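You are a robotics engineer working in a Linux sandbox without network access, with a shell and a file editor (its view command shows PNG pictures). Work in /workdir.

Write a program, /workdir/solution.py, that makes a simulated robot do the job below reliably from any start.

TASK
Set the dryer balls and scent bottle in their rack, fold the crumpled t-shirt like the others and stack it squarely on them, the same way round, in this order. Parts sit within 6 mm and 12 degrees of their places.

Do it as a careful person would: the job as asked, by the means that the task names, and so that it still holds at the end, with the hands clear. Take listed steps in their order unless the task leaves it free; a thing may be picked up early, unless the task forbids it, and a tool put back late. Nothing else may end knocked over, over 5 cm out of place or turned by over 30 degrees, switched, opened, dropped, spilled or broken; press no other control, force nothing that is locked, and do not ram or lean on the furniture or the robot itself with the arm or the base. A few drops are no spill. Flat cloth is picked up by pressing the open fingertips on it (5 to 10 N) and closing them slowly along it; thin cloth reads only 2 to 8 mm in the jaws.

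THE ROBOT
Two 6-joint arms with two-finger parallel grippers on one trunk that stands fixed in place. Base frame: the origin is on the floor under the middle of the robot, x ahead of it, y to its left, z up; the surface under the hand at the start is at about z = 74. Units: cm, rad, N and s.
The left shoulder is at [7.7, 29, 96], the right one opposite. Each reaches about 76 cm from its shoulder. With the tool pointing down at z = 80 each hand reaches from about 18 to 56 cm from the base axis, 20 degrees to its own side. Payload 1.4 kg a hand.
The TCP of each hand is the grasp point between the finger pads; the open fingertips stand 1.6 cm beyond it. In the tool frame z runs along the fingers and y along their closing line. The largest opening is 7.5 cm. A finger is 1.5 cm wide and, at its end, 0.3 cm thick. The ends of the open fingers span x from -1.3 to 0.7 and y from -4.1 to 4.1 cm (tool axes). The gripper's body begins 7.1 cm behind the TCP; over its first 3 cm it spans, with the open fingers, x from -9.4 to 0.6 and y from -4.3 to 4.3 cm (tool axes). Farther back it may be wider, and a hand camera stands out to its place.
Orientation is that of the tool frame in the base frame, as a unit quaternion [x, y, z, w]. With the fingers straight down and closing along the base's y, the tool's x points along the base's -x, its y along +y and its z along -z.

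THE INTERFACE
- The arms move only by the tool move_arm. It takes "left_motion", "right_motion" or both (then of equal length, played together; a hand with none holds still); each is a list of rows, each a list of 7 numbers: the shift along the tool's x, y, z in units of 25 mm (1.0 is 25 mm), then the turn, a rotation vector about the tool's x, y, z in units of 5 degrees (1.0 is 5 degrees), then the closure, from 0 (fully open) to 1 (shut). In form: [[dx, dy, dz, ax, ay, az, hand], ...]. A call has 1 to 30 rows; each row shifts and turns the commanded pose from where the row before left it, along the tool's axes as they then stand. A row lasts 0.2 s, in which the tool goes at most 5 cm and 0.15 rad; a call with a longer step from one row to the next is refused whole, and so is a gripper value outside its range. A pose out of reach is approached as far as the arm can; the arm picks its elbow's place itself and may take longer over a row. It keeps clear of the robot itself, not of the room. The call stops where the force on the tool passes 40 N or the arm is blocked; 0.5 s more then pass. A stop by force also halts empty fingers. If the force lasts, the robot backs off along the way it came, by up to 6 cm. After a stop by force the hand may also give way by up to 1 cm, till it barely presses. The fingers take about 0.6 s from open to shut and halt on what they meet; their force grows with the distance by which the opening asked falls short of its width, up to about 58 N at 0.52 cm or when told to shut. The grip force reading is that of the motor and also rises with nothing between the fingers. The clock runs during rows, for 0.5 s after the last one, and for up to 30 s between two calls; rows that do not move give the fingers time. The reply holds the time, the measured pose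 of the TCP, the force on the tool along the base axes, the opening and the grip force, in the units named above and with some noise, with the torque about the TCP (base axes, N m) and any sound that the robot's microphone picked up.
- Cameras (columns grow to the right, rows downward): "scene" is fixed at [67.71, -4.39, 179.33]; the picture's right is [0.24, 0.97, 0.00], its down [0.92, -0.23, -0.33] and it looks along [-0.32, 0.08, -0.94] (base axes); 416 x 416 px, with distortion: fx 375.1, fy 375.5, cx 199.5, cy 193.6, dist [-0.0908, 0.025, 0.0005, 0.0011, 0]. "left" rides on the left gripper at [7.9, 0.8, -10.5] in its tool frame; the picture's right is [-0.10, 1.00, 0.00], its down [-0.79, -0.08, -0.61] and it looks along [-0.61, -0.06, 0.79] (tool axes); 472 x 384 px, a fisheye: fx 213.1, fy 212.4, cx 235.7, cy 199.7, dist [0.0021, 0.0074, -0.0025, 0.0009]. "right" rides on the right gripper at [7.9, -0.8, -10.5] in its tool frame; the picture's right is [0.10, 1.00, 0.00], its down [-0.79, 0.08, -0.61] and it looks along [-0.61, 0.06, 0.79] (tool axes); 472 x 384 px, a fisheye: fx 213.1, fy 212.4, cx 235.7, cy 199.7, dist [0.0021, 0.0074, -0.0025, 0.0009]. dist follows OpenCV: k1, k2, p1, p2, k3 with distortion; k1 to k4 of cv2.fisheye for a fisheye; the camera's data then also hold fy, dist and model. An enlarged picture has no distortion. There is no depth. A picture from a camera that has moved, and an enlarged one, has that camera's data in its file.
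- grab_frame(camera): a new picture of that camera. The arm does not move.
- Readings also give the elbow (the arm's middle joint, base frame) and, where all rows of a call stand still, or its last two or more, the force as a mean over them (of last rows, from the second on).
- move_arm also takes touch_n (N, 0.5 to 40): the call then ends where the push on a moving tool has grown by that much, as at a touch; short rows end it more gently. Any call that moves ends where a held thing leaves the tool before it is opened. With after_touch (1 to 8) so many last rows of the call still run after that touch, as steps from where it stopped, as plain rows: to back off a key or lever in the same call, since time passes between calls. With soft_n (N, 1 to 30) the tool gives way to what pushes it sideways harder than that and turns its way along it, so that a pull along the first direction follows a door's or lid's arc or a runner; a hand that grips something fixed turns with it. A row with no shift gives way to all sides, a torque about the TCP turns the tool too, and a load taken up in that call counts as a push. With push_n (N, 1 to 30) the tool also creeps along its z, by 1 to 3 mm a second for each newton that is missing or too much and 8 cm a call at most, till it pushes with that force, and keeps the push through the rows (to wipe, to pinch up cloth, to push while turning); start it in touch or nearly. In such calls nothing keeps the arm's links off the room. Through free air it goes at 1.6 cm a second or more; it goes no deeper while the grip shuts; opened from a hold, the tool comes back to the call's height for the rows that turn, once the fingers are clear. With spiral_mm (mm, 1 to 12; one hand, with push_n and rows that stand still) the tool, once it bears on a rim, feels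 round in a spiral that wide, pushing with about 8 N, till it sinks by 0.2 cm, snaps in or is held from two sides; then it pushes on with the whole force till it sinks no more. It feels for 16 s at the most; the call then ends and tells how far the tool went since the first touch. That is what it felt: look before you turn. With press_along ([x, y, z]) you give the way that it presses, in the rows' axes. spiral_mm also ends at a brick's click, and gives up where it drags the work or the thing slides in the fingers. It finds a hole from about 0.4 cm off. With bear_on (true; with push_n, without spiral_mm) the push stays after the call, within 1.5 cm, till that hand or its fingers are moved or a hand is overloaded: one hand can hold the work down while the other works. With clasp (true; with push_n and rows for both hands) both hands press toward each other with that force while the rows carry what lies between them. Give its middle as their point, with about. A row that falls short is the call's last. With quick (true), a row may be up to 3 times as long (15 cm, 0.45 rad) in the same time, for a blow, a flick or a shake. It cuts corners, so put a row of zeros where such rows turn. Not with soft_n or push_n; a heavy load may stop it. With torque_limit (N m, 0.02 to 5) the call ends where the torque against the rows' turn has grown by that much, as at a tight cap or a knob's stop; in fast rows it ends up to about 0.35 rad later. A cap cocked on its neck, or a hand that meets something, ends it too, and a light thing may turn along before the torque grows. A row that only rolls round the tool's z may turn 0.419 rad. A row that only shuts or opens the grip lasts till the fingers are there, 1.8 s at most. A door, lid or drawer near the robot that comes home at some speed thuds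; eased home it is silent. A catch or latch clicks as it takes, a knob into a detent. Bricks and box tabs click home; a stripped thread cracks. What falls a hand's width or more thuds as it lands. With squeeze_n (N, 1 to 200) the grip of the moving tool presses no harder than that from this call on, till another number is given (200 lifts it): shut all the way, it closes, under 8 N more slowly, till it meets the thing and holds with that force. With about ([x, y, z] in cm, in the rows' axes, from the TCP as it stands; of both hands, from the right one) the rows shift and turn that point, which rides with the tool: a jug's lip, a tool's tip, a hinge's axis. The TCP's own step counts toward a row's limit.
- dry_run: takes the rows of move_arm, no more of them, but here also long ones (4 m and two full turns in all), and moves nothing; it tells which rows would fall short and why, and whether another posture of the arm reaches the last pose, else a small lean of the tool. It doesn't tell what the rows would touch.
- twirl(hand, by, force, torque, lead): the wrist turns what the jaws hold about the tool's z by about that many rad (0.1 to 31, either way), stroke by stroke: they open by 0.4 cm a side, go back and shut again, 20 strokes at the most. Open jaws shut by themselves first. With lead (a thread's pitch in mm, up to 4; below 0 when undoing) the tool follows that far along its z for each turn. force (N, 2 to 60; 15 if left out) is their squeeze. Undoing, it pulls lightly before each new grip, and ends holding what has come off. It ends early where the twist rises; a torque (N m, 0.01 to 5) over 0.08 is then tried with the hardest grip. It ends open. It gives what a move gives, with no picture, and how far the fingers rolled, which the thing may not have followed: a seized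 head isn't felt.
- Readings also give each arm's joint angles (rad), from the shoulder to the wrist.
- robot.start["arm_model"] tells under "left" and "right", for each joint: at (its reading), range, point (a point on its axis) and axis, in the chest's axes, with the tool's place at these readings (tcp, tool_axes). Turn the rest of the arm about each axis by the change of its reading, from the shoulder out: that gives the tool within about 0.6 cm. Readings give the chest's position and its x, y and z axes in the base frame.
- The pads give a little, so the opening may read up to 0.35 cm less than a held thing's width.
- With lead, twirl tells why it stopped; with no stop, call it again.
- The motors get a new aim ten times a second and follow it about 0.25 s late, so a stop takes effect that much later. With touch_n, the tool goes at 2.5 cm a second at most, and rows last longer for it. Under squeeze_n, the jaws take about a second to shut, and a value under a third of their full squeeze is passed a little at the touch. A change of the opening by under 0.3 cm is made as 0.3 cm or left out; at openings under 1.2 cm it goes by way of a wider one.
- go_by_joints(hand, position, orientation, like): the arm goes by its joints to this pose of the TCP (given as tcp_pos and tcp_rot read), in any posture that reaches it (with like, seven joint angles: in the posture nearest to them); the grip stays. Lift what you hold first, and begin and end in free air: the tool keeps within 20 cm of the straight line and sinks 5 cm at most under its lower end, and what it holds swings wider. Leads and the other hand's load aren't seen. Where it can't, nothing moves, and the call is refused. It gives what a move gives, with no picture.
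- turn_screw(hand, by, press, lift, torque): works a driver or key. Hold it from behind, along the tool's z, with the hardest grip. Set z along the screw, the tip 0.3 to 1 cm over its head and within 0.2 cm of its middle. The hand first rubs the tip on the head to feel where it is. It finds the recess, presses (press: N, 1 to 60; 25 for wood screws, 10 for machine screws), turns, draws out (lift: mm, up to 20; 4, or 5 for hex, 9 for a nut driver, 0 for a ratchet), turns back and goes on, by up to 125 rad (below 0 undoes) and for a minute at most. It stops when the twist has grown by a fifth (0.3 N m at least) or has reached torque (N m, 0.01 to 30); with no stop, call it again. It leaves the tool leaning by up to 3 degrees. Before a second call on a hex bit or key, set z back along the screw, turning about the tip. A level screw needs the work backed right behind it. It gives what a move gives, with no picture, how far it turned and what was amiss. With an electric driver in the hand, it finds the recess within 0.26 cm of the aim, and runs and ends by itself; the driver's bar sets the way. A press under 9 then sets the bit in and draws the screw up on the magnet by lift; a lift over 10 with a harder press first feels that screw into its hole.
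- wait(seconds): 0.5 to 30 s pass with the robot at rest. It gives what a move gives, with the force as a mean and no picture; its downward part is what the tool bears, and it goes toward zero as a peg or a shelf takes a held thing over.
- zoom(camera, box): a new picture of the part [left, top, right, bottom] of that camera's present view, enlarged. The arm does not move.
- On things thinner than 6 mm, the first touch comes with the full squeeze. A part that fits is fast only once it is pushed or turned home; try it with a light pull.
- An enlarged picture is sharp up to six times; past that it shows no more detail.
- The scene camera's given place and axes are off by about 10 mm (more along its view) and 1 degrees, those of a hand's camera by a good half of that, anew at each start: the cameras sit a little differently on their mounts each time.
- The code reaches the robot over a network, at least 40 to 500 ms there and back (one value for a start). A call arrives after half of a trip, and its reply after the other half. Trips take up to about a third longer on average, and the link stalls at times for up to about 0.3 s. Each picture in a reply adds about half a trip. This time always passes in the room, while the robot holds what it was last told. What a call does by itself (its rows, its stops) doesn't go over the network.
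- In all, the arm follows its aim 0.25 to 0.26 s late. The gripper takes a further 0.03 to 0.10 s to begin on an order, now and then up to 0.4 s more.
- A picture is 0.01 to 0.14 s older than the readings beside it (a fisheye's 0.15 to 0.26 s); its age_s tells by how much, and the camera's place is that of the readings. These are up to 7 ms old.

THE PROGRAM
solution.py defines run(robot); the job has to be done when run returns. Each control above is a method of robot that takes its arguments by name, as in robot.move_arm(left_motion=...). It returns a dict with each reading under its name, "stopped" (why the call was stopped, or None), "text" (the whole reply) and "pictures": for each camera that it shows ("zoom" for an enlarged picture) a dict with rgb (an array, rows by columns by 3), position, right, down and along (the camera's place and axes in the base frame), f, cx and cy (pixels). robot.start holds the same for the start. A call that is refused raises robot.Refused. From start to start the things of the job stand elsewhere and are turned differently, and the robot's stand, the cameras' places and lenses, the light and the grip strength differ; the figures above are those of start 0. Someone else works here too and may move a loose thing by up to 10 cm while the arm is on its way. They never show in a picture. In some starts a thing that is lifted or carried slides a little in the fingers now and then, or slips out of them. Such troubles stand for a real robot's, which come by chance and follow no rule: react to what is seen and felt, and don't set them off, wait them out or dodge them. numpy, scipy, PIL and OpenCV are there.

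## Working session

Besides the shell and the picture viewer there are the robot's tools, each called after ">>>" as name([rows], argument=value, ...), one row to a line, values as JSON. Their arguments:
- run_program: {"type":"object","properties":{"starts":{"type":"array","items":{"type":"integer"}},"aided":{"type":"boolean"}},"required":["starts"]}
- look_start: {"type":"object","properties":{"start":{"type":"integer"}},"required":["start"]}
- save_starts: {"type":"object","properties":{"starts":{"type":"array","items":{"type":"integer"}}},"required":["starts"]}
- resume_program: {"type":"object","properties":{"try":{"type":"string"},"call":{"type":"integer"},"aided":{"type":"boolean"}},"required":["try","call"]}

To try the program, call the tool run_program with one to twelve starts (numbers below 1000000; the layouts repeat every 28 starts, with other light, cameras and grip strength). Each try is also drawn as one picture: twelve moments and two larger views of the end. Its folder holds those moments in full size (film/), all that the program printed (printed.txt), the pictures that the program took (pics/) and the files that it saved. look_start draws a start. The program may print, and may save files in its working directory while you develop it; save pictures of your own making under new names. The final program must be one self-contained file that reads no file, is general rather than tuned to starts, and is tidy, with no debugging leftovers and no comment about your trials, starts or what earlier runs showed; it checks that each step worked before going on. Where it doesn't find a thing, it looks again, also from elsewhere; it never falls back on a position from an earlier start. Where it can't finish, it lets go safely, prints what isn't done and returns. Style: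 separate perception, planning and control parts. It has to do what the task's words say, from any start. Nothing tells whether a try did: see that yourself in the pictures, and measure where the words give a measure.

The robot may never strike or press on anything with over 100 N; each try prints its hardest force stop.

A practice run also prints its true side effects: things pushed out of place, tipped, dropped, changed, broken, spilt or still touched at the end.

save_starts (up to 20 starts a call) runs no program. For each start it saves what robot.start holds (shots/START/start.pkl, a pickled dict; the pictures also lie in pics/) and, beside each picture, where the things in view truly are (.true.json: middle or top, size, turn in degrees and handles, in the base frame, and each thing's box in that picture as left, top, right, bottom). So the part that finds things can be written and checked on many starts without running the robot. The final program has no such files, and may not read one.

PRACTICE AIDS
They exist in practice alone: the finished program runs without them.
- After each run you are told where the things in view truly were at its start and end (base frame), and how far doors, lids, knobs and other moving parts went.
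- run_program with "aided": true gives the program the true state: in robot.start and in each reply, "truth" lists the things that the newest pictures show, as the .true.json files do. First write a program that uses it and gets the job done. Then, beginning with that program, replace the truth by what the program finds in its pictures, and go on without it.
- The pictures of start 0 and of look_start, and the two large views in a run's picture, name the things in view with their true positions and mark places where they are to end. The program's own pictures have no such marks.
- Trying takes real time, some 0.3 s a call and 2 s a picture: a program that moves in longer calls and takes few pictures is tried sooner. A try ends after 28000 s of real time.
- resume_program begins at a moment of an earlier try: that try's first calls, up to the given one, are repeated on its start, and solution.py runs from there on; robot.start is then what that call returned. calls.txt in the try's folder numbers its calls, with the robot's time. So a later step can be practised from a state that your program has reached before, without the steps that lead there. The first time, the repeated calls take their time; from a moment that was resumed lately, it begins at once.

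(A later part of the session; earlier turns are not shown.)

```bash
cd /workdir && cat src/e_plan_cloth.py
```

```text
PINCH_TILTS = (0, 12, -12, 24, -24, 31, -31, 38, -38, 41)
PLANNED_EASINGS = easings(range(-20, 101, 4), (0, 12, 24), (0.0,))
NEEDED_EASINGS = easings(range(-20, 101, 4), (0, 12, 24, 36), (0.0, 1.5, -1.5, 3.0, -3.0, 5.0, -5.0))
DIP = 5.0
HANG_Z = 116.0
HOIST = ((0.24, 0.1, 0.03), (0.48, 0.45, 0.15), (0.71, 0.8, 0.3), (0.93, 1.0, 0.45), (1.0, 1.0, 0.6), (1.0, 1.0, 1.0))
LAY_AWAY = ((-35.0, 110.5, 0), (-20.0, 88.5, 0), (-8.0, 79.7, 0), (0.0, 77.8, 0))
LAY_FAR_AWAY = ((-37.5, 124.5, 0), (-35.0, 120.0, 0), (-21.0, 106.5, 0), (-6.5, 91.5, 0), (-1.0, 83.0, 0), (0.0, 77.8, 0))
LAY_TOWARD = ((43.5, 112.0, 0), (34.5, 100.0, 0), (24.0, 90.0, 20), (11.5, 80.0, 25), (3.0, 75.5, 25))
NECK_LIFT = [(2.3, 79.0, 0.0), (0.5, 86.0, 0.3), (-0.5, 93.0, 0.3)]
SHAKE_WIDTH, SHOULDER_GRIP, NECK_GRIP = 35.0, 13.8, 7.2
SHOULDER_REACHES = (10.0, 8.5, 7.0)
CORNER_PULL = np.array([0.3, 0.1])
TRAIL, LAST_LEG, EDGE_TURN = 9.0, 20.0, 8.0

Pinch = namedtuple("Pinch", "score spot pose yaw tilt outward")
Waypoint = namedtuple("Waypoint", "point turn lean")
Hold = namedtuple("Hold", "name spots lay")


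def fingertip(rot):
    """The point between the fingertips (tool axes) that meets the table first."""
    return FINGERTIP - (np.clip(5 * rot[2, 0], -1.0, 1.0), 0.0, 0.0)


def pinch_options(hand, spot, outward, slack, obstacles, dip=DIP):
    """The ways for a hand to pinch cloth at a spot, closing along the direction outward, give or take slack.

    The outer finger dips, so that it gets under the cloth's edge."""
    out, options = at(unit(bearing(hand, spot)), 0.0), []
    for side, turn, tilt in itertools.product((-90, 90), range(-slack, slack + 1, 10), PINCH_TILTS):
        yaw = outward + side + turn
        rot = attitude(yaw, tilt * unit(yaw) - dip * unit(outward + turn))
        pose = Pose(spot - rot @ fingertip(rot), rot)
        if all(reachable(hand, shifted(pose, shift)) for shift in (0.7 * out - 2 * UP, 4 * UP - out, 4 * UP)):
            room = min(clearance(pose, 4.0, obstacles), 1.0)
            ease = 0.00035 * tilt ** 2 + 0.1 * max(0, tilt - 38) + 0.0006 * turn ** 2 + 0.001 * abs(wrap(yaw - bearing(hand, spot)))
            options += [Pinch(room - ease, spot, pose, yaw, tilt, outward + turn)] * int(room > -1.0)
    return options


def follow(hand, pinch, waypoints, obstacles, ways=PLANNED_EASINGS):
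    """The poses that lead the pinched cloth through the waypoints, or None, and the mean strain of their easing.

    A waypoint without a lean keeps the tilt of the pinch; a lean that cannot be had is lessened."""
    found = []
    for point, turn, lean in waypoints:
        yaw = pinch.yaw + turn
        lean = pinch.tilt * unit(yaw) if lean is None else lean
        leans = [lean] + [0.5 * lean, 0.0 * lean] * bool(lean.any())
        poses = ((strain + 15.0 * k, pose) for k, lean in enumerate(leans)
                 for strain, pose in eased(hand, point, yaw, lean, fingertip(pinch.pose.rot), ways))
        found.append(next(((strain, pose) for strain, pose in poses
                           if reachable(hand, pose, 0.05) and clearance(pose, 0.0, obstacles) > 0.5), None))
        if found[-1] is None:
            return None, math.inf
    return list(map(last, found)), np.mean(list(map(first, found)))


def carries(hand, options, waypoints, obstacles):
    """Scores, pinches and paths for the best of a hand's pinches with which it can follow its waypoints."""
    found = []
    for pinch in sorted(options, key=first, reverse=True)[:70]:
        poses, strain = follow(hand, pinch, waypoints, obstacles - (0.0, 0.0, 0.0, 1.0))
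        if poses:
            found.append((pinch.score - 0.01 * strain, pinch, [pinch.pose] + poses))
    return found


def with_hops(hand, path):
    """A path that begins with each hand rising in its turn, as one does to pinch anew."""
    return [raised(path[0], 5.0 * (hand == rising)) for rising in SIDE] + path


def plan_carries(options, waypoints, obstacles, count=6):
    """The best choices of a pinch for each hand, as scores, pinches and paths. Two arms had better keep apart."""
    hands = list(options)
    found = [carries(hand, options[hand], waypoints[hand], obstacles) for hand in hands] if all(options.values()) else [[]]
    if not all(found):
        return []
    scores = sum(np.ix_(*(list(map(first, choices)) for choices in found)))
    if len(hands) == 2:
        a, b = (np.array([[np.column_stack(arm_balls(hand, pose, HAND_CORNERS)) for pose in with_hops(hand, path)] for _, _, path in choices])
                for hand, choices in zip(hands, found))
        gaps = np.array([(length(one[:, :, None, :3] - b[:, :, None, :, :3]) - one[:, :, None, 3] - b[:, :, None, :, 3])
                         .min(axis=(1, 2, 3)) for one in a])
        scores = scores + 0.3 * np.minimum(gaps, 4.5) + 0.05 * np.minimum(gaps, 8.0)
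    best = zip(*np.unravel_index(np.argsort(-scores, axis=None)[:3 * count:3], scores.shape))
    return [(scores[index], *({hand: choices[k][part] for hand, choices, k in zip(hands, found, index)} for part in (1, 2)))
            for index in best]


def bar_frame(spots):
    """The frame between two pinched spots, with the left hand's on its left, and their distance."""
    way = (spots["left"] - spots["right"])[:2]
    return Frame((spots["left"] + spots["right"]) / 2, angle_of(way) - 90), length(way)


def bar_waypoints(stations, width, heading):
    """Both hands' waypoints for stations of frame, height and lean, from pinches made with the bar at this heading.

    On a short bar the hands lean apart."""
    splay = np.interp(width, (24.0, 32.0), (20.0, 0.0))
    return {hand: [Waypoint(at(frame.world((0.0, side * width / 2)), z), wrap(frame.heading - heading), (lean, -side * splay) @ frame.axes)
                   for frame, z, lean in stations] for hand, side in SIDE.items()}


def hoist_stations(start, goal, lay):
    """Stations that lift the bar from its start to where a lay into the goal frame begins."""
    way, turn = goal.world((lay[0][0], 0.0)) - start.origin, wrap(goal.heading - start.heading)
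    rise = max(HANG_Z, lay[0][1]) - TABLE_Z
    return [(Frame(start.origin + moved * way, start.heading + turned * turn), TABLE_Z + risen * rise, 0) for risen, turned, moved in HOIST]


def lay_stations(goal, lay):
    return [(Frame(goal.world((ahead, 0.0)), goal.heading), z, lean) for ahead, z, lean in lay]


def shoulder_lay(reach):
    """The lay that puts the collar in its place when the hands hold the shoulders so far from its tips."""
    return LAY_TOWARD[:1] + tuple((ahead + 0.45 * reach - 2.65, z, lean) for ahead, z, lean in LAY_TOWARD[1:])


def shoulder_spots(shirt, collar, reach):
    """The places on the shoulders that lie so far from the tips of the collar; the left hand's first, for a lay that ends face down."""
    spots = []
    for side in SIDE.values():
        tip = collar.world((0.0, 5.2 * side))
        misses = 3.0 * np.abs(length(shirt.rim - tip) - reach) + length(shirt.rim - tip - reach * unit(collar.heading + 58 * side))
        spots.append(shirt.rim[misses.argmin()])
    return spots[::-1] if shirt.face_up else spots


def body_holds(shirt, body):
    """The holds of a roughly open shirt that leave it face down, and those that leave it face up, the most promising first.

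    A lay away from the robot turns the shirt over if it lies ahead of the hands."""
    def holds(name, lay, pairs):
        return [Hold(name, [shirt.nearest(body.world((ahead, across * side))) for ahead, across in pair], lay)
                for pair in pairs for side in (1, -1)]

    def ends_face_up(hold):
        bar, _ = bar_frame(dict(zip(SIDE, hold.spots)))
        return shirt.face_up != (bar.local(shirt.centre)[0] > 0)

    hems = holds("hem", LAY_FAR_AWAY, [((45, left), (45, -18)) for left in (18, 10, 6)])
    hips = holds("hips", LAY_FAR_AWAY, [((left, 18), (right, -18)) for left, right in ((45, 34), (34, 45), (36, 36), (28, 38))])
    yokes = holds("yoke", LAY_FAR_AWAY, [((2, 18), (2, -18))])
    sides = holds("side", LAY_AWAY, [((14, 26), (ahead, 18))[::order] for order in (1, -1) for ahead in (45, 35)])
    hems += holds("hem", LAY_AWAY, [((45, left), (45, -18)) for left in (18, 8)])
    return list(itertools.filterfalse(ends_face_up, hems + sides + hips + yokes)), list(filter(ends_face_up, sides + yokes))


def corner_holds(shirt, chance):
    """Holds at any two corners, rather neighbours and rather near ones."""
    corners = sorted(shirt.corners(), key=lambda corner: angle_of(corner - shirt.centre))
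    pairs = [(skip + chance.uniform(0.0, 1.2) + 0.035 * (corner + corners[k - skip])[0], corner, corners[k - skip])
             for skip in (1, 2) for k, corner in enumerate(corners) if skip < len(corners)]
    return [Hold("corners", sorted(pair, key=last, reverse=True), lay)
            for _, *pair in sorted(pairs, key=first) for lay in (LAY_FAR_AWAY, LAY_AWAY)]


def reversal_waypoints(corner, end):
    """A way that lifts the shirt by a corner and lays it down from right to left, so that this corner lies at the place end."""
    places = ((corner, 80.0), (corner, 95.0), (end - (0.0, 38.0), 114.0), (end - (0.0, 18.0), 93.0), (end, 77.0))
    return [Waypoint(at(place, z), 0.0, None) for place, z in places]


def stretched_sleeve(grip):
    """Where a place on a sleeve's upper edge (in the shirt's frame) lies when the sleeve is spread out."""
    side = np.sign(grip[1])
    way = (grip[0], side * grip[1] - 5.2)
    return ((0.0, 5.2) + min(length(way), 21.0) * unit(max(angle_of(way), 57.0))) * (1, side)


def flap_waypoints(start, end, lift, drop):
    """An arc that turns a flap over and ends by drop above the cloth."""
    lift = min(lift, 0.42 * length(end - start))
    return [Waypoint(at(start + (end - start) * (1 - math.cos(math.pi * share)) / 2,
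                        TABLE_Z + 0.6 + lift * math.sin(math.pi * share) + drop * share), 0.0, None)
            for share in (0.2, 0.4, 0.6, 0.8, 1.0)]


def crease_pull(points, held, crease):
    """How to move the held edge of a flap so that its crease, now through the points, comes to lie at this distance from the axis."""
    middle = points.mean(axis=0)
    ahead, across = (points - middle).T
    slope = ahead @ across / (ahead @ ahead + 40.0)
    now = middle[1] + slope * (held[0] - middle[0])
    return np.clip(1.7 * np.array([slope * (held[1] - now), crease - now]), (-2.5, -3.5), (2.5, 3.5))


def neck_grips(strip, frame, wider):
    """Where each hand takes the neck end of the strip (in its frame): beside the collar, short of the rounded corner."""
    backward, grips = Frame(frame.origin, frame.heading + 180), {}
    for hand, side in SIDE.items():
        across = side * (np.clip(side * strip.sides(frame, 4.5)[int(side > 0)] - 1.7, 5.6, NECK_GRIP) + wider)
        grips[hand] = (0.9 - strip.end(backward, -across), across)
    return grips


def neck_waypoints(frame, grips, stations):
    """Both hands' waypoints at the neck, for stations of distance along the shirt, height and share of the wrist's turn."""
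    return {hand: [Waypoint(at(frame.world((ahead, grips[hand][1] - 0.1 * side)), z), 10.0 * side * share, None)
                   for ahead, z, share in stations] for hand, side in SIDE.items()}


def half_fold_stations(end):
    """The arc that carries the raised neck over the fold, down to so far along the shirt."""
    arc = [(end - 20.5 + 20.0 * math.sin(angle), 75.5 + 18.0 * math.cos(angle), 0.3 + 0.55 * math.sin(angle))
           for angle in np.radians([10, 30, 55, 75])]
    return arc + [(end, 76.0, 1.0)]


def drag_waypoints(package, grip, pile, direction):
    """A way that draws a folded shirt by a grip at its corner onto the pile. Its last leg comes from this direction of the pile's frame.

    The hand turns as the shirt trails behind it."""
    goal = grip + CORNER_PULL
    x, y = goal + LAST_LEG * unit(direction)
    points = [at(package.world(grip), TABLE_Z + 2.0)]
    x0, y0 = pile.local(points[0])
    way = [(np.interp(across, (y + 4.0, max(y0, 30.0)), (x + 1.0, x0)), across, z)
           for across, z in ((24.0, 77.5), (16.0, 83.0), (y + 4.0, 86.5)) if across < y0 - 3.0]
    way += [(x, y, 87.0), (*(goal + 0.45 * LAST_LEG * unit(direction)), 84.0), (*goal, 80.0)]
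    points += [at(pile.world(point[:2]), point[2]) for point in way]
    start = trail = package.heading + angle_of(grip)
    waypoints = [Waypoint(points[0], 0.0, np.zeros(2))]
        count = int(length(b - a) / 9.0) + 1
        for share in np.arange(1, count + 1) / count:
            for _ in range(10):
                trail += math.degrees(math.sin(math.radians(angle_of(b - a) - trail)) * length((b - a)[:2]) / (10 * count * TRAIL))
            waypoints.append(Waypoint(a + share * (b - a), trail - start, np.zeros(2)))
    return waypoints


def square_drag(package, grip, pile):
    """The way onto the pile at whose end the shirt lies square with it, though the pile's edge turns it a little."""
    ways = [drag_waypoints(package, grip, pile, direction) for direction in range(12, 50)]
    log('   direction', 12 + np.argmin([abs(wrap(package.heading + way[-1].turn + EDGE_TURN - pile.heading)) for way in ways]))  #D
    return min(ways, key=lambda way: abs(wrap(package.heading + way[-1].turn + EDGE_TURN - pile.heading)))


class Site:
    """Chooses where on the table the shirt is laid: clear of the rack and the pile, in reach and in view."""

    def __init__(self, table, rack, pile, camera):
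        self.table, self.rack, self.pile, self.camera = table, rack, pile, camera
        self.for_folding = self._best((20, 42), self._folding_margins)
        self.for_lay = {LAY_AWAY: self._best((46, 75), self._shaking_margins), LAY_FAR_AWAY: self._best((55, 78), self._drawing_margins)}
        self.middle = self.for_lay[LAY_AWAY][0].world((-14.0, 0.0))

    def suits(self, frame):
        """Whether a flat shirt can be folded where it lies."""
        grid = [(*f.origin, f.heading) for f in (frame, self.for_folding[0])]
        here, best = self._scores(np.array(grid), self._folding_margins)
        log('   suits %.1f %.1f' % (here, best))  #D
        return here > min(best, 0.0) - 3.5 and frame.origin[0] > self.table.near + 0.3

    @staticmethod
    def _scores(grid, margins):
        """The softened least margin of each frame in a grid of x, y and heading."""
        c, s = (wave(np.radians(grid[:, 2:])) for wave in (np.cos, np.sin))

        def world(points):
            x, y = np.reshape(points, (-1, 2)).T
            return grid[:, None, :2] + np.stack([c * x - s * y, s * x + c * y], axis=-1)

        terms = np.array([term.min(axis=1) for term in margins(world)])
        return -1.5 * np.log(np.exp(-np.maximum(terms, -40) / 1.5).sum(axis=0)) - 0.015 * np.abs(wrap(grid[:, 2] - 5))

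    def _best(self, x_range, margins):
        grid = np.moveaxis(np.mgrid[x_range[0]:x_range[1]:1.5, -48:20:1.5, -30:61:5], 0, -1).reshape(-1, 3)
        frames = []
        for index in np.argsort(-self._scores(grid, margins))[:600]:
            if len(frames) < 5 and all(length((grid[index] - (*f.origin, f.heading)) * (1, 1, 0.3)) > 3.0 for f in frames):
                if not frames: log('   site', grid[index], self._scores(grid[index:index + 1], margins))  #D
                frames.append(Frame(grid[index, :2], grid[index, 2]))
        return frames

    def _room(self, points):
        return np.minimum(self.rack.distance(points, RACK_SIZE), self.pile.distance(points, PILE_SIZE)) - 1.0

    def _in_view(self, points):
        pixels = self.camera.pixels(at(points, TABLE_Z))
        return 0.3 * np.minimum(pixels, self.camera.lit.shape[::-1] - pixels).min(axis=-1) + 3.0

    def _shaking_margins(self, world):
        """For the frame in which a lay away from the robot ends."""
        cover = np.array([(x, y) for x in (-28, -19, -10, 0) for y in (-1, -0.5, 0, 0.5, 1)]) * (1, 21)
        cover[:5, 1] *= 0.55
        yield self._room(world(cover))
        yield self._in_view(world(cover))
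        yield world([(-29, -8), (-29, 8)])[..., 0] - max(self.table.near + 1.0, 24.0)
        yield self.table.far - world(cover[-5:])[..., 0]
        for hand, side in SIDE.items():
            yield 67.5 - stretch(hand, world((0.0, side * SHAKE_WIDTH / 2)))
            yield world((LAY_AWAY[0][0], side * SHAKE_WIDTH / 2))[..., 0] - 25.0

    def _drawing_margins(self, world):
        """For the frame in which a lay ends that draws the shirt out lengthwise by its hem."""
        cover = SHIRT_COVER - (SHIRT_LENGTH, 0.0)
        yield self._room(world(cover)) + 1.0
        yield self._in_view(world(cover[::2]))
        yield 0.7 * (world(cover)[..., 0] - self.table.near - 1.0)
        yield self.table.far - world(cover)[..., 0]
        for hand, side in SIDE.items():
            yield 2.0 * (69.0 - stretch(hand, world((0.0, side * BODY_HALF))))
            start = world((LAY_FAR_AWAY[0][0], side * BODY_HALF))
            yield np.minimum(start[..., 0] - 29.0, 68.0 - stretch(hand, start))

    def _folding_margins(self, world):
        """For the frame of the flat shirt."""
        yield self._room(world(SHIRT_COVER))
        yield self._in_view(world(SHIRT_COVER[::2]))
        yield world([(2.0, -NECK_GRIP), (2.0, NECK_GRIP)])[..., 0] - 26.0
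        yield 2.0 * (world(SHOULDER_LINE)[..., 0] - self.table.near - 2.0)
        yield self.table.far - world(SHIRT_COVER[::2])[..., 0]
        for side in (1, -1):
            flap = world([(38.0, 15.0 * side), (38.0, 0.0)])
            yield np.max([((65.5, 69.5) - stretch(hand, flap)).min(axis=1, keepdims=True) for hand in SIDE], axis=0)
        for hand, side in SIDE.items():
            yield 73.0 - stretch(hand, world((LAY_TOWARD[0][0], side * SHOULDER_GRIP)))
            yield 66.0 - stretch(hand, world([(31.0, side * NECK_GRIP), (2.0, side * NECK_GRIP)]))
```

```bash
cd /workdir && cat src/b_see_cloth.py
```

```text
def mirrored(half):
    """A symmetric line, from its half on the side of +y, which begins in the middle."""
    half = np.array(half, float)
    return np.vstack([half[:0:-1] * (1, -1), half])


def spaced(corners, step):
    """Points at even steps along the line through the corners, and the normals to their right."""
    run = np.append(0.0, np.cumsum(length(np.diff(corners, axis=0))))
    places = np.linspace(0.0, run[-1], int(run[-1] / step) + 1)
    points = np.column_stack([np.interp(places, run, values) for values in corners.T])
    ahead = np.gradient(points, axis=0)
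    return points, ahead[:, ::-1] * (1, -1) / length(ahead)[:, None]


# The flat shirt's frame has its origin between the tips of the collar and heads toward the hem.
SHIRT_LENGTH, BODY_HALF = 42.5, 15.3
SHOULDER_LINE = mirrored([(1.3, 0.0), (0.9, 3.2), (0.0, 5.2), (1.1, 6.3), (2.3, 8.9), (4.6, 14.0)])
NOTCH, NOTCH_SCALES = mirrored([(1.3, 0.0), (0.9, 3.2), (0.0, 5.2), (1.1, 6.3)]), ((1.0, 1.0), (1.45, 0.95), (1.2, 0.88))
NECK_LINE = mirrored([(1.3, 0.0), (0.9, 3.2), (0.0, 5.2), (1.1, 6.3), (1.9, 8.0)])
SHIRT_OUTLINE = mirrored([(0.0, 0.0), (0.0, 5.2), (4.6, 14.0), (13.0, 23.0), (19.0, 20.0), (19.0, 16.0), (42.5, 15.3), (42.5, 0.0)])
SHIRT_COVER = np.vstack([spaced(SHIRT_OUTLINE, 4.0)[0], list(itertools.product((12, 22, 32), (-8, 0, 8)))])

# A folded shirt's frame has its origin in the middle and heads toward the collar.
FOLDED_OUTLINE = mirrored([(10.2, 0.0), (10.5, 3.0), (11.3, 5.0), (10.1, 6.1), (9.0, 9.0), (0.0, 9.2), (-10.0, 8.6),
                           (-10.7, 5.0), (-11.0, 0.0)])
DUCK = np.array([-4.1, 0.0])
DUCK_OUTLINE = np.array([(-5.1, 0.0) + 3.35 * unit(a) for a in range(50, 311, 20)] +
                        [(-0.9, -0.2) + 2.1 * unit(a) for a in range(-45, 101, 29)])
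CLOTH_Z = TABLE_Z + 0.4


def cleaned(likeness):
    return ndimage.binary_opening(cv2.GaussianBlur(np.float32(likeness), (0, 0), 0.8) > 0.5, np.ones((3, 3)))


def cloth_mask(plan):
    return cleaned(np.maximum(plan.teal(), plan.yellow()))


def depth_map(plan, mask):
    """How deep each cell lies within the mask, or outside it; an unseen cell takes after the nearest seen one."""
    mask = mask[tuple(ndimage.distance_transform_edt(~plan.seen, return_distances=False, return_indices=True))]
    depth = np.where(mask, ndimage.distance_transform_edt(mask) - 0.5, 0.5 - ndimage.distance_transform_edt(~mask))
    return cv2.GaussianBlur(np.float32(depth * plan.step), (0, 0), 0.8)


class Silhouette:
    """A piece of cloth as seen from above."""

    def __init__(self, plan, mask):
        self.plan, self.mask, self.depths = plan, mask, depth_map(plan, mask)
        self.centre, self.area = plan.xy[mask].mean(axis=0), mask.sum() * plan.step ** 2
        contour = max(cv2.findContours(np.uint8(mask), cv2.RETR_EXTERNAL, cv2.CHAIN_APPROX_NONE)[0], key=len)
        self.rim = plan.place(contour[::2, 0, ::-1])
        self.rim += self.depth(self.rim)[:, None] * self.outward(self.rim)
        self.whole = (plan.read(ndimage.binary_erosion(plan.seen, iterations=3), self.rim) < 0.5).sum() < 6
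        printed = plan.yellow() * mask
        self.face_up = printed.sum() * plan.step ** 2 > 4.0
        self.print_centre = np.tensordot(printed, plan.xy) / max(printed.sum(), 1.0)

    def depth(self, xy):
        return self.plan.read(self.depths, xy)

    def outward(self, xy, reach=1.2):
        ring = np.array([unit(a) for a in range(0, 360, 30)])
        way = -self.depth(np.asarray(xy)[..., None, :] + reach * ring) @ ring
        return way / np.maximum(length(way), 1e-6)[..., None]

    def nearest(self, xy):
        return self.rim[length(self.rim - xy).argmin()]

    def corners(self):
        """The places where the rim juts out."""
        jut = 0.5 - self.plan.ring_mean(self.mask, 0.0, 3.0)[0]
        return np.array(self.plan.peaks(jut * (self.mask & (self.depths < self.plan.step)), 0.09, 4.0))

    def sides(self, frame, ahead):
        """Where the rim lies to the right and to the left of a frame's axis, so far along it."""
        local = frame.local(self.rim)
        miss = np.abs(local[:, 0] - ahead)
        across = local[miss < max(0.7, miss.min() + 0.1), 1]
        return np.array([across.min(), across.max()])

    def end(self, frame, across):
        """How far the cloth reaches along a frame's axis, so far to the left of it."""
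        return self.sides(Frame(frame.origin, frame.heading + 90), across)[0] * -1


def find_shirt(view, centre, half, pile):
    """The silhouette of the largest piece of cloth beside the pile, or None."""
    plan = Plan(view, centre, half, CLOTH_Z, 0.25)
    rays = at(plan.xy, CLOTH_Z) - view.position
    from_pile = np.min([pile.distance(view.position + rays * (z - view.position[2]) / rays[..., 2:], PILE_SIZE)
                        for z in (TABLE_Z, PILE_Z)], axis=0)
    for gap in (-99.0, 0.5, 1.5, 3.0):
        labels, count = ndimage.label(cloth_mask(plan) & plan.seen & (from_pile > gap))
        areas = np.bincount(labels[from_pile > 3.0], minlength=count + 1)[1:] * plan.step ** 2
        if count == 0 or areas.max() < 80.0:
            return None
        mask = ndimage.binary_fill_holes(labels == 1 + areas.argmax())
        if (mask & (from_pile < max(gap, -3.0) + 0.5)).sum() * plan.step ** 2 < 6.0:
            break
    return Silhouette(plan, mask)


def snap_frame(shirt, frame, points):
    """The frame near a guess that brings a model's points onto the rim, and by how much they miss it."""
    def misses(change):
        return shirt.depth(Frame(frame.origin + change[:2], frame.heading + change[2]).world(points))

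    fit = least_squares(misses, np.zeros(3), loss="soft_l1", f_scale=0.3, x_scale=(1, 1, 4), diff_step=None)
    return Frame(frame.origin + fit.x[:2], frame.heading + fit.x[2]), np.abs(fit.fun)


def collar_doubt(shirt, frame):
    """How little the cloth at a notch of the rim looks like a collar: a dark rib with a seam, between two sloping shoulders."""
    across, ahead = np.arange(-4.5, 4.6, 0.3), np.arange(-1.5, 3.5, 0.05)
    edge = ahead[(shirt.depth(frame.world(np.dstack(np.meshgrid(ahead, across)))) > 0).argmax(axis=1)]
    points = np.dstack(np.broadcast_arrays(edge[:, None] + np.arange(0.0, 7.0, 0.1), across[:, None]))
    light = ndimage.uniform_filter1d(shirt.plan.read(shirt.plan.light, frame.world(points)), 5, axis=0)
    seam = (ndimage.grey_closing(light, size=(1, 11)) - light)[:, 10:23].max(axis=1)
    rib = np.median(light[:, 25:], axis=1) - light[:, 5:18].mean(axis=1)
    shoulders = shirt.depth(frame.world([(1.2, -8.5), (1.2, 8.5), (5.0, -8.5), (5.0, 8.5)])) * (1, 1, -1, -1)
    lacks = (0.07, 0.03 if shirt.face_up else 0.06) - np.percentile([seam, rib], 35, axis=1)
    return np.clip(lacks, 0.0, 0.1) @ (1.3, 0.8) + 0.06 * np.clip(shoulders, 0.0, 2.0).sum()


def find_collar(shirt):
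    """The shirt's frame as its collar tells it, and the doubt about it."""
    line, nape = spaced(NOTCH, 0.4)[0], NOTCH[len(NOTCH) // 2]
    chest = np.moveaxis(np.mgrid[6:13:3, -6:7:3], 0, -1).reshape(-1, 2)
    guesses, fits = [], []
    for heading in range(0, 360, 5):
        turned = Frame((0, 0), heading)
        costs = np.minimum(np.abs(shirt.depth(shirt.rim[:, None] + turned.world(line - nape))), 1.5).mean(axis=1)
        costs += (shirt.depth(shirt.rim[:, None] + turned.world(chest - nape)) < 0).mean(axis=1)
        guesses += [(costs[k], Frame(shirt.rim[k] - turned.world(nape), heading)) for k in np.argsort(costs)[:12]]
    for _, guess in sorted(guesses, key=first):
        if len(fits) < 8 and all(length(guess.origin - frame.origin) > 4.0 for frame, _ in fits):
            frame, misses = min((snap_frame(shirt, guess, line * scale) for scale in NOTCH_SCALES), key=lambda fit: fit[1].mean())
            fits.append((frame, misses.mean() + collar_doubt(shirt, frame)))
    return min(fits, key=last)


def find_body(shirt):
    """The frame of a shirt that lies roughly open, told by its whole outline, and the mean misfit. Its ends may be tucked in."""
    fits = []
    for heading, tucked in itertools.product(range(0, 360, 15), (0.0, 4.0)):
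        end = SHIRT_LENGTH - tucked
        line = np.vstack([spaced(SHOULDER_LINE, 1.0)[0], spaced(mirrored([(end, 0.0), (end, BODY_HALF), (21.0, BODY_HALF)]), 1.5)[0]])
        frame, misses = snap_frame(shirt, Frame(shirt.centre - end / 2 * unit(heading), heading), line)
        sleeves = shirt.depth(frame.world([(12.0, -BODY_HALF - 2.0), (12.0, BODY_HALF + 2.0)]))
        fits.append((frame, np.minimum(misses, 3.0).mean() + 0.02 * tucked - 0.1 * np.clip(sleeves, -2.0, 0.0).sum()))
    return min(fits, key=last)


def find_neck(shirt):
    """The shirt's frame as the collar tells it and as the body does, each None where it is doubtful."""
    (collar, doubt), (body, misfit) = find_collar(shirt), find_body(shirt)
    log('shirt', shirt.centre, 'area %.0f collar' % shirt.area, collar.origin, '%.0f %.2f body' % (collar.heading, doubt), body.origin, '%.0f %.2f' % (body.heading, misfit), shirt.face_up, ts())  #D
    agree = misfit < 1.35 and length(collar.origin - body.origin) < 3.0 and abs(wrap(collar.heading - body.heading)) < 15.0
    return collar if doubt < (0.35 if agree else 0.22) and shirt.area > 600.0 else None, body if misfit < 1.35 else None


def body_frame(shirt, collar):
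    """The shirt's frame, its axis set through the middle of the body."""
    stations = np.arange(25.0, 38.0, 3.0)
    middles = [shirt.sides(collar, ahead).mean() for ahead in stations]
    slope, start = np.polyfit(np.append(stations, [0.0] * 3), np.append(middles, [0.0] * 3), 1)
    return Frame(collar.world((0.0, start)), collar.heading + math.degrees(math.atan(slope)))


def lies_flat(shirt, frame, leeway):
    """Whether the body and the sleeves lie spread out. What is folded in later may be curled a little."""
    hem = np.array([shirt.end(frame, across) for across in (-9.0, -4.5, 0.0, 4.5, 9.0)])
    sides = np.abs([shirt.sides(frame, ahead) for ahead in (25.0, 30.0, 35.0, hem.min() - 4.0)]) - BODY_HALF
    across = frame.local(shirt.rim)[:, 1]
    faults = (np.ptp(hem) / 3.0, np.abs(hem - SHIRT_LENGTH - 1.0).max() / 2.7, sides.max() / 2.6, -sides.min() / 3.3,
              (22.0 - min(across.max(), -across.min())) / 5.5)
    log('   flat? hem', hem, 'sides', sides.ravel(), 'area %.0f' % shirt.area, np.array(faults))  #D
    return max(faults) < leeway


def follow_neck(shirt, frame):
    """The frame of a shirt whose neck may have shifted a little, while its hem has stayed."""
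    neck, misses = snap_frame(shirt, frame, spaced(NECK_LINE, 0.6)[0])
    if misses.mean() > 0.45 or length(neck.origin - frame.origin) > 4.0:
        return frame
    return Frame(neck.origin, angle_of(frame.world((SHIRT_LENGTH - 3.0, 0.0)) - neck.origin))


def find_crease(view, frame, stations, side):
    """The points (in the frame) where the cloth ends on one side, at those stations along the axis that are in view."""
    plan = Plan(view, frame.world((np.mean(stations), 11.0 * side)), np.ptp(stations) / 2 + 9.0, CLOTH_Z, 0.2)
    depths, clear, points = depth_map(plan, cloth_mask(plan)), ndimage.binary_erosion(plan.seen, iterations=3), []
    for ahead in stations:
        line = np.array([(ahead, side * across) for across in np.arange(16.0, 5.0, -0.05)])
        edge = (plan.read(depths, frame.world(line)) > 0).argmax()
        if edge > 0 and plan.read(clear, frame.world(line[edge])) > 0.5:
            points.append(line[edge])
    return np.reshape(points, (-1, 2))


def find_package(shirt, heading):
    """The frame and the size of the least rectangle round a folded shirt that heads roughly this way."""
    frames = [Frame(shirt.centre, heading + turn) for turn in np.arange(-20.0, 20.1, 0.5)]
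    frame = min(frames, key=lambda frame: np.ptp(np.percentile(frame.local(shirt.rim), (3, 97), axis=0), axis=0).prod())
    ends = np.percentile(frame.local(shirt.rim), (1, 99), axis=0)
    return Frame(frame.world(ends.mean(axis=0)), frame.heading), np.ptp(ends, axis=0)


def jut(shirt, frame, size):
    """By how much a part of a folded shirt sticks out beyond the bulk of its side, at the most."""
    juts = []
    for quarter in range(4):
        turned = Frame(frame.origin, frame.heading + 90 * quarter)
        side = [shirt.end(turned, across) for across in np.linspace(-0.4, 0.4, 17) * size[1 - quarter % 2]]
        juts.append(turned.local(shirt.rim)[:, 0].max() - np.percentile(side, 60))
    return max(juts)


def package_faults(shirt, frame, size):
    """By how much (about cm) a folded shirt is beyond each of the limits of a neat one."""
    duck = frame.local(shirt.print_centre) if shirt.face_up else np.full(2, 9.0)
    log('   jut %.1f' % jut(shirt, frame, size), 'duck', duck)  #D
    return {"size": np.abs(size - PILE_SIZE).max() - 2.1, "not square": 20.0 * (0.845 - shirt.area / size.prod()),
            "something sticks out": jut(shirt, frame, size) - 1.5, "collar not in the middle": abs(duck[1]) - 2.6,
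            "print": abs(duck[0] - DUCK[0]) - 3.0}


def outline_from_above(view, frame, z):
    """How far the cloth at the height z reaches back and right, and ahead and left, in a frame; and where its print lies."""
    plan = Plan(view, frame.origin, 24.0, z, 0.25)
    labels, count = ndimage.label(ndimage.binary_closing(cloth_mask(plan), iterations=2) & plan.seen)
    if count == 0:
        raise Trouble("the pile is not seen")
    cloth = Silhouette(plan, ndimage.binary_fill_holes(labels == 1 + np.bincount(labels.ravel())[1:].argmax()))
    return np.percentile(frame.local(cloth.rim), (2, 98), axis=0), frame.local(cloth.print_centre) if cloth.face_up else None


def register(view, points, normals, pivot, spread, bulk=0.0):
    """Fits a rim of teal cloth to the picture, by a shift and a turn (rad) about the pivot of the given spread.

    Cloth that stands up by bulk may hide the rim on its far side. Gives where the pivot truly is, the turn
    as a matrix, and the share of the visible rim that fits."""
    level = points[:, 2].mean()
    plan = Plan(view, points[:, :2].mean(axis=0), np.ptp(points[:, :2], axis=0) / 2 + 9.0, level, 0.2)
    depths, clear = depth_map(plan, cleaned(plan.teal())), ndimage.binary_erosion(plan.seen, iterations=2)
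    rays = points - view.position
    slopes = (rays[:, :2] * normals).sum(axis=1) / -rays[:, 2]
    doubt = 0.2 + 0.35 * np.abs(slopes) + bulk * np.maximum(slopes, 0.0) + 0.012 * length(points - pivot)

    def traces(change):
        rays = pivot + change[:3] + (points - pivot) @ turn_about(change[3:]).T - view.position
        return (view.position + rays * (level - view.position[2]) / np.minimum(rays[:, 2:], -0.5))[:, :2]

    def misses(change, seen):
        return np.append(plan.read(depths, traces(change * spread)) * seen / doubt, 1.5 * change)

    def cost(change):
        places = traces(change * spread)
        miss = np.minimum(np.abs(plan.read(depths, places)) / (doubt + 0.4), 2.0)
        return np.where(plan.read(clear, places) > 0.5, miss, 0.8).mean() + 0.02 * change @ change

    change = min((np.array([x, y, 0, 0, 0, 0]) for x, y in itertools.product(np.linspace(-2.4, 2.4, 13), repeat=2)), key=cost)
    for softness in (2.0, 1.0, 1.0):
        seen = plan.read(clear, traces(change * spread)) > 0.5
        fit = least_squares(misses, change, args=(seen,), loss="cauchy", f_scale=softness, diff_step=None)
        change = fit.x
    share = (np.abs(fit.fun[:-6]) < 1.5)[seen].sum() / max(seen.sum(), 15)
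    return pivot + (change * spread)[:3], turn_about((change * spread)[3:]), share


def find_duck(view, centre, half, z):
    """The frame of the folded shirt whose top lies at the height z, told by its print and its outline, and the match."""
    plan = Plan(view, centre, np.add(half, 14.0), z, 0.4)
    teal, yellow = (np.where(plan.seen, values, 0.5) for values in (plan.teal(), plan.yellow()))
    rim, outward = spaced(FOLDED_OUTLINE, 2.0)
    terms = ((teal, rim - 2.0 * outward, 1.0), (teal, rim + 3.5 * outward, -1.0), (yellow, [(-6.5, 0), (-4, 0), (-0.8, 0)], 0.5))
    ducks = plan.peaks(plan.ring_mean(yellow, 0.0, 2.0)[0] * plan.ring_mean(teal, 5.0, 6.0)[0] * plan.seen, 0.35, 8.0)[:4]
    frames = [Frame(duck - Frame((0, 0), heading).world(DUCK + (back, 0)), heading)
              for duck in ducks for heading in range(0, 360, 4) for back in (-1.0, 0.5)]
    fits = [(frame, sum(weight * plan.read(values, frame.world(spots)).mean() for values, spots, weight in terms) / 1.5)
            for frame in frames]
    return max(fits, key=last, default=(None, 0.0))


def fit_pile(view, pile, spot, spread):
    """Where the view shows a spot on the pile's top, the turn that levels the view, and the match."""
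    rim, outward = spaced(FOLDED_OUTLINE, 1.0)
    rim, outward = pile.world(rim), outward @ pile.axes
    faces_camera = ((view.position[:2] - rim) * outward).sum(axis=1) > 0
    duck = pile.world(DUCK_OUTLINE)
    points = np.vstack([at(rim, np.where(faces_camera, TABLE_Z + 0.6, PILE_Z - 0.6)), at(duck, PILE_Z)])
    inward = pile.world(DUCK) - duck
    return register(view, points, np.vstack([outward, 0.1 * inward]), at(pile.world(spot), PILE_Z), spread)


def stack_fault(bare, stacked, pile, size, duck):
    """How far the shirt lies beside the pile's middle, and by how much it is beyond the limits of a square stack.

    bare and stacked are views from one place, before and after; the shirt has this size and its print at the place duck."""
    frame = find_duck(bare, pile.origin, 6.0, PILE_Z)[0] or pile
    middle, turn, _ = fit_pile(bare, Frame(frame.origin, pile.heading), (0.0, 0.0), (1.5, 1.5, 0.7, 0.05, 0.05, 0.07))
    frame = Frame(middle, pile.heading + angle_of(turn[:, 0]))
    edges, _ = outline_from_above(bare, frame, middle[2] - 0.5)
    overhangs = (outline_from_above(stacked, frame, middle[2] + 1.3)[0] - edges) * [[-1.0], [1.0]]
    seen = outline_from_above(stacked, frame, middle[2] + 3.5)[1]
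    log('   overhangs', overhangs.ravel(), 'edges', edges.ravel(), 'duck', None if seen is None else seen - duck)  #D
    recesses = overhangs.max(axis=0) + PILE_SIZE - size
    faults = overhangs.max() - 2.1, recesses.max() - 2.9, 9.0 if seen is None else np.abs(seen - duck).max() - 3.5
    return 0.65 * (overhangs[1] - overhangs[0]), max(faults)
```

```bash
cd /workdir && cat dev/judge.py dev/sv.py dev/hv.py dev/pk.py dev/c.sh; dev/c.sh 062/17 | sed -n '/^2[6-9][0-9] /,/^36[0-9] /p' | cut -c1-200 | head -70
```

```text
import sys
from lib import *
# judge.py run/start ... : the package on the table, then the pile before and after, seen from above in the pile's true frame
def topview(v, F, z, half=19, s=6):
    g=(half-(np.arange(2*half*s)+.5)/s); P=F.world(np.stack(np.meshgrid(g,g,indexing='ij'),-1)); uv=v.pixels(at(P,z)).astype(np.float32)
    im=cv2.remap(v.rgb,uv[...,0],uv[...,1],cv2.INTER_CUBIC); im=(255*(im/255.)**.7).astype(np.uint8)
    for grow,c in ((0,(255,255,255)),(2.5,(255,0,0))):
        a,b=np.array(PILE_SIZE)/2+grow; cv2.rectangle(im,(int((half-b)*s),int((half-a)*s)),(int((half+b)*s),int((half+a)*s)),c,1)
    return im
ims=[]
for r in sys.argv[1:]:
    V=views(r); L=open('/workdir/runs/'+r.replace('/','_start')+'/log.txt').read().splitlines()
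    piles=[t for k in V for t in V[k][3] if 'folded' in t['name'] and 'lies_open' not in t and t['centre'][2]>76]
    if not piles or not [l for l in L if ' package ' in l]: continue
    F=Frame(piles[-1]['centre'],piles[-1]['yaw']+90); pk=[l for l in L if ' package ' in l][-1]; n=int(pk.split()[0])
    x,y,h=map(float,re.findall(r'-?\d+\.?\d*',pk.split('package')[1])[:3]); ks=sorted(V)
    row=[topview(getview(r,n),Frame((x,y),h),75.0)]
    hand=[k for k in ks if V[k][1]['fisheye']]; zs=[k for k in ks if not V[k][1]['fisheye']]
    row+=[topview(getview(r,zs[-1]),F,79.3),topview(getview(r,hand[-1]),F,79.3)]
    cv2.putText(row[0],r,(4,14),0,.5,(255,255,0)); ims+=row
cam.save('a',cam.grid(ims,6))
# sv.py RUN/START:k,k ... : the shirt at the k-th look of the spreading
exec(open('/workdir/dev/lib.py').read())
import sys
ims=[]; n=5
for a in sys.argv[1:]:
    if a.startswith('n='): n=int(a[2:]); continue
    r,ks=a.split(':')
    L=[l for l in open('/workdir/runs/'+r.replace('/','_start')+'/log.txt') if re.search(r'^\d+ +[\d.]+ shirt \[',l)]
    for k in map(int,ks.split(',')):
        l=L[k]; call=int(l.split()[0]); c=np.array(re.search(r'shirt \[(.*?)\]',l)[1].split(),float)
        v=zoomview(r,call); plan=Plan(v,c,29,CLOTH_Z,0.19); im=show(plan); im=(255*(im/255.)**.7).astype(np.uint8)
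        m=re.search(r'area (\d+) collar \[.*?\] (-?\d+) ([\d.]+) body \[.*?\] (-?\d+) ([\d.]+)',l)
        cv2.putText(im,f'{r}:{k} {m[1]} {m[3]} {m[5]}',(4,14),0,.45,(255,255,0)); ims.append(im)
cam.save('a',cam.grid(ims,min(n,len(ims))))
# hv.py RUN/START:call,call ... : the pictures at these calls
exec(open('/workdir/dev/lib.py').read())
import sys
ims=[]; o=dict(n='4',c='100,120,380,384',s='1.35')
for a in sys.argv[1:]:
    if '=' in a: o[a[0]]=a[2:]; continue
for a in sys.argv[1:]:
    if '=' in a: continue
    r,ks=a.split(':')
    for k in map(int,ks.split(',')):
        v=getview(r,k); im=v.rgb; l,t,rr,b=map(int,o['c'].split(','))
        im=im[t:b,l:rr] if im.shape[1]==472 else cv2.resize(im,(rr-l,b-t),interpolation=cv2.INTER_AREA)
        s=float(o['s']); im=cv2.resize(im,None,fx=s,fy=s,interpolation=cv2.INTER_CUBIC); im=(255*(im/255.)**.7).astype(np.uint8)
        cv2.putText(im,f'{r}:{k}',(4,14),0,.45,(255,255,0)); ims.append(im)
cam.save('a',cam.grid(ims,min(int(o['n']),len(ims))))
import sys
from lib import *
# pk.py run/start ... : flat shirt, strip, hanging neck, package, in the strip's frame
def topview(v, F, z, lo=-6, hi=50, half=26, s=5):
    a=hi-(np.arange((hi-lo)*s)+.5)/s; b=half-(np.arange(2*half*s)+.5)/s; P=F.world(np.stack(np.meshgrid(a,b,indexing='ij'),-1)); uv=v.pixels(at(P,z)).astype(np.float32)
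    im=cv2.remap(v.rgb,uv[...,0],uv[...,1],cv2.INTER_CUBIC); im=(255*(im/255.)**.7).astype(np.uint8)
    for y in (-9.45,9.45): im[::4,int((half-y)*s)]=255
    return im
ims=[]
for r in sys.argv[1:]:
    r,_,k=r.partition(':'); k=int(k or 0)
    L=open('/workdir/runs/'+r.replace('/','_start')+'/log.txt').read().splitlines()
    i=[i for i,l in enumerate(L) if ' package ' in l][k]; j=max(j for j in range(i) if ' half [' in L[j]); f=max(f for f in range(j) if ' shirt [' in L[f])
    st=max(f for f in range(j) if ' strip [' in L[f]); hm=[h for h in range(j,i) if ' hem ' in L[h] and 'aside' in L[h]][-1]
    x,y,h=map(float,re.findall(r'-?\d+\.?\d*',L[j].split('half')[1])[:3]); F=Frame((x,y),h); n=lambda q:int(L[q].split()[0])
    row=[topview(zoomview(r,n(f)),F,74.4),topview(zoomview(r,n(st)),F,74.6,half=14),topview(zoomview(r,n(hm)),F,74.6,half=14),topview(zoomview(r,n(i)),F,75,half=16)]
    cv2.putText(row[0],r,(4,14),0,.5,(255,255,0)); ims.append(np.hstack(row))
cam.save('a',cam.grid(ims,2))
#!/bin/bash
# c.sh run/start [pattern to drop] : the cloth part of a log, short
sed -n '/ shirt \[/,$p' /workdir/runs/${1/\//_start}/log.txt | grep -vE "${2:-carried|site|sight|press|miss}" | sed -E 's/array\(//g; s/\]\),/]/g; s/ +/ /g; s/np.float64//g; s/ top [0-9.]+ wall [0-9]+//; s/'"'"'//g' | cut -c1-${3:-190}
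267 422.7 shut [0.43]
269 426.9 crease -9.1 held [10.2 1.4] [10 12 14 16 18 20] [-7.1 -6.9 -7. -6.8 -6.7 -6.5]
274 433.5 strip [27.6 -0.6] [-7.5 -7.3 -7.1 -6.9 -7. -6.8 -6.6] [8.3 8.1 7.7 7.7 7.4 6.8 6.2] TRUE c [48.1 -1.4 75.1] open 0.41 neck [28.8 -0.1 74.2]
274 433.5 width -8.0 8.2
275 433.5 gap 4.0 margin 1.3
275 433.5 half [27.6 -0.5] -4.1 strip 42.5 [ 1.8 6.5 0.8 -5.9]
283 448.9 pinch {left: ([29.9, 5.9] 75, -24, 0.7), right: ([28. , -6.5] 95, 38, 0.4)}
294 464.7 shut [0.19, 0.0]
303 475.6 shut [0.34]
305 477.9 hem 28.8 aside -1.6 TRUE c [38. -1.7 80.2] open 0.32 neck [26.3 -0.1 92.1]
311 494.5 jut 0.3 duck [-4.5 -0.2]
311 494.5 package [48.7 -3.2] -4.6 size [22.1 17.1] fill 0.91 TRUE c [48.1 -2.7 75.7] open 0.24 neck [58.9 -4. 74.6]
313 497.5 pile [ 46. -37.4] 329.3 match 0.86 1.00 TRUE-seen [ 0.7 -0.7] -0.3
315 502.4 grip [-7.9 -5.7]
315 502.4 direction 12
315 502.4 pinch {right: ([40.4, -8.3] -58, 0, 0.9)}
323 516.6 shut [0.71]
331 535.6 overhangs [ 0.2 2.6 0.4 -0.5] edges [-11. -9.2 10.9 8.9] duck [ 0.1 -0.2]
331 535.6 REAL fault 1.5
331 535.6 over [ 0.1 -2. ] 5.0 ON PILE centre [-0.7 -2.6] neck [ 9.5 -3.3] corners [ 8.6 -10.9 9.9 5.3 -5.5 5.9 -10.1 -7.5] hem [ 7.3 -1.6 4.9 -4.3]
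331 535.6 pinch {right: ([ 48.2, -33.2] 332, 0, 1.0)}
337 546.7 shut [0.31]
342 554.4 overhangs [-0.1 2.6 0.2 -0.5] edges [-11. -9.2 10.9 8.9] duck [0.5 1.2]
342 554.4 REAL fault 1.5
342 554.4 over [ 0.2 -2. ] 5.0 ON PILE centre [-0.6 -1.9] neck [ 9.7 -0.9] corners [ 7. -11.7 9.3 7.4 -7.2 5.4 -10. -7.2] hem [ 7.2 -1.5 4.9 -4.3]
342 554.4 pinch {right: ([ 47.9, -33.1] 336, 0, 1.0)}
348 566.1 shut [0.53]
353 573.7 overhangs [-0.3 2.4 0.3 0.5] edges [-11. -9.2 10.9 8.9] duck [0.3 3. ]
353 573.7 REAL fault 1.3
353 573.7 over [ 0.4 -1.2] 5.0 ON PILE centre [-0.9 -0.9] neck [9.3 0.9] corners [ 6.6 -11.7 8.8 9.1 -7.7 7.3 -9.7 -6.7] hem [ 6.9 -0.6 4.8 -4.2]
353 573.7 pinch {right: ([ 41.3, -28.7] 388, 0, 1.0)}
359 583.4 shut [0.06]
368 593.8 shut [0.22]
```

```bash
cd /workdir && python dev/hv.py 062/17:313,315,324,325,326,327,331,342,353 c=0,0,472,384 s=0.9 n=3 2>&1 | tail -3; sed -n '310,335p' runs/062_start17/calls.txt | cut -c1-150
```

```text
310 494.7 s grab_frame
311 495.1 s zoom
312 497.5 s move_arm
313 498.1 s grab_frame
314 502.4 s move_arm
315 503.0 s grab_frame
316 508.7 s move_arm
317 509.3 s grab_frame
318 510.4 s move_arm
319 511.9 s move_arm
320 512.8 s move_arm
321 513.7 s move_arm
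322 514.4 s grab_frame
323 516.6 s move_arm
324 523.4 s move_arm
325 525.7 s move_arm
326 526.6 s move_arm
327 527.5 s move_arm
328 528.6 s move_arm
329 529.7 s move_arm
330 535.6 s move_arm
331 536.2 s grab_frame
332 540.6 s move_arm
333 541.5 s move_arm
334 543.0 s move_arm
335 544.0 s move_arm
```

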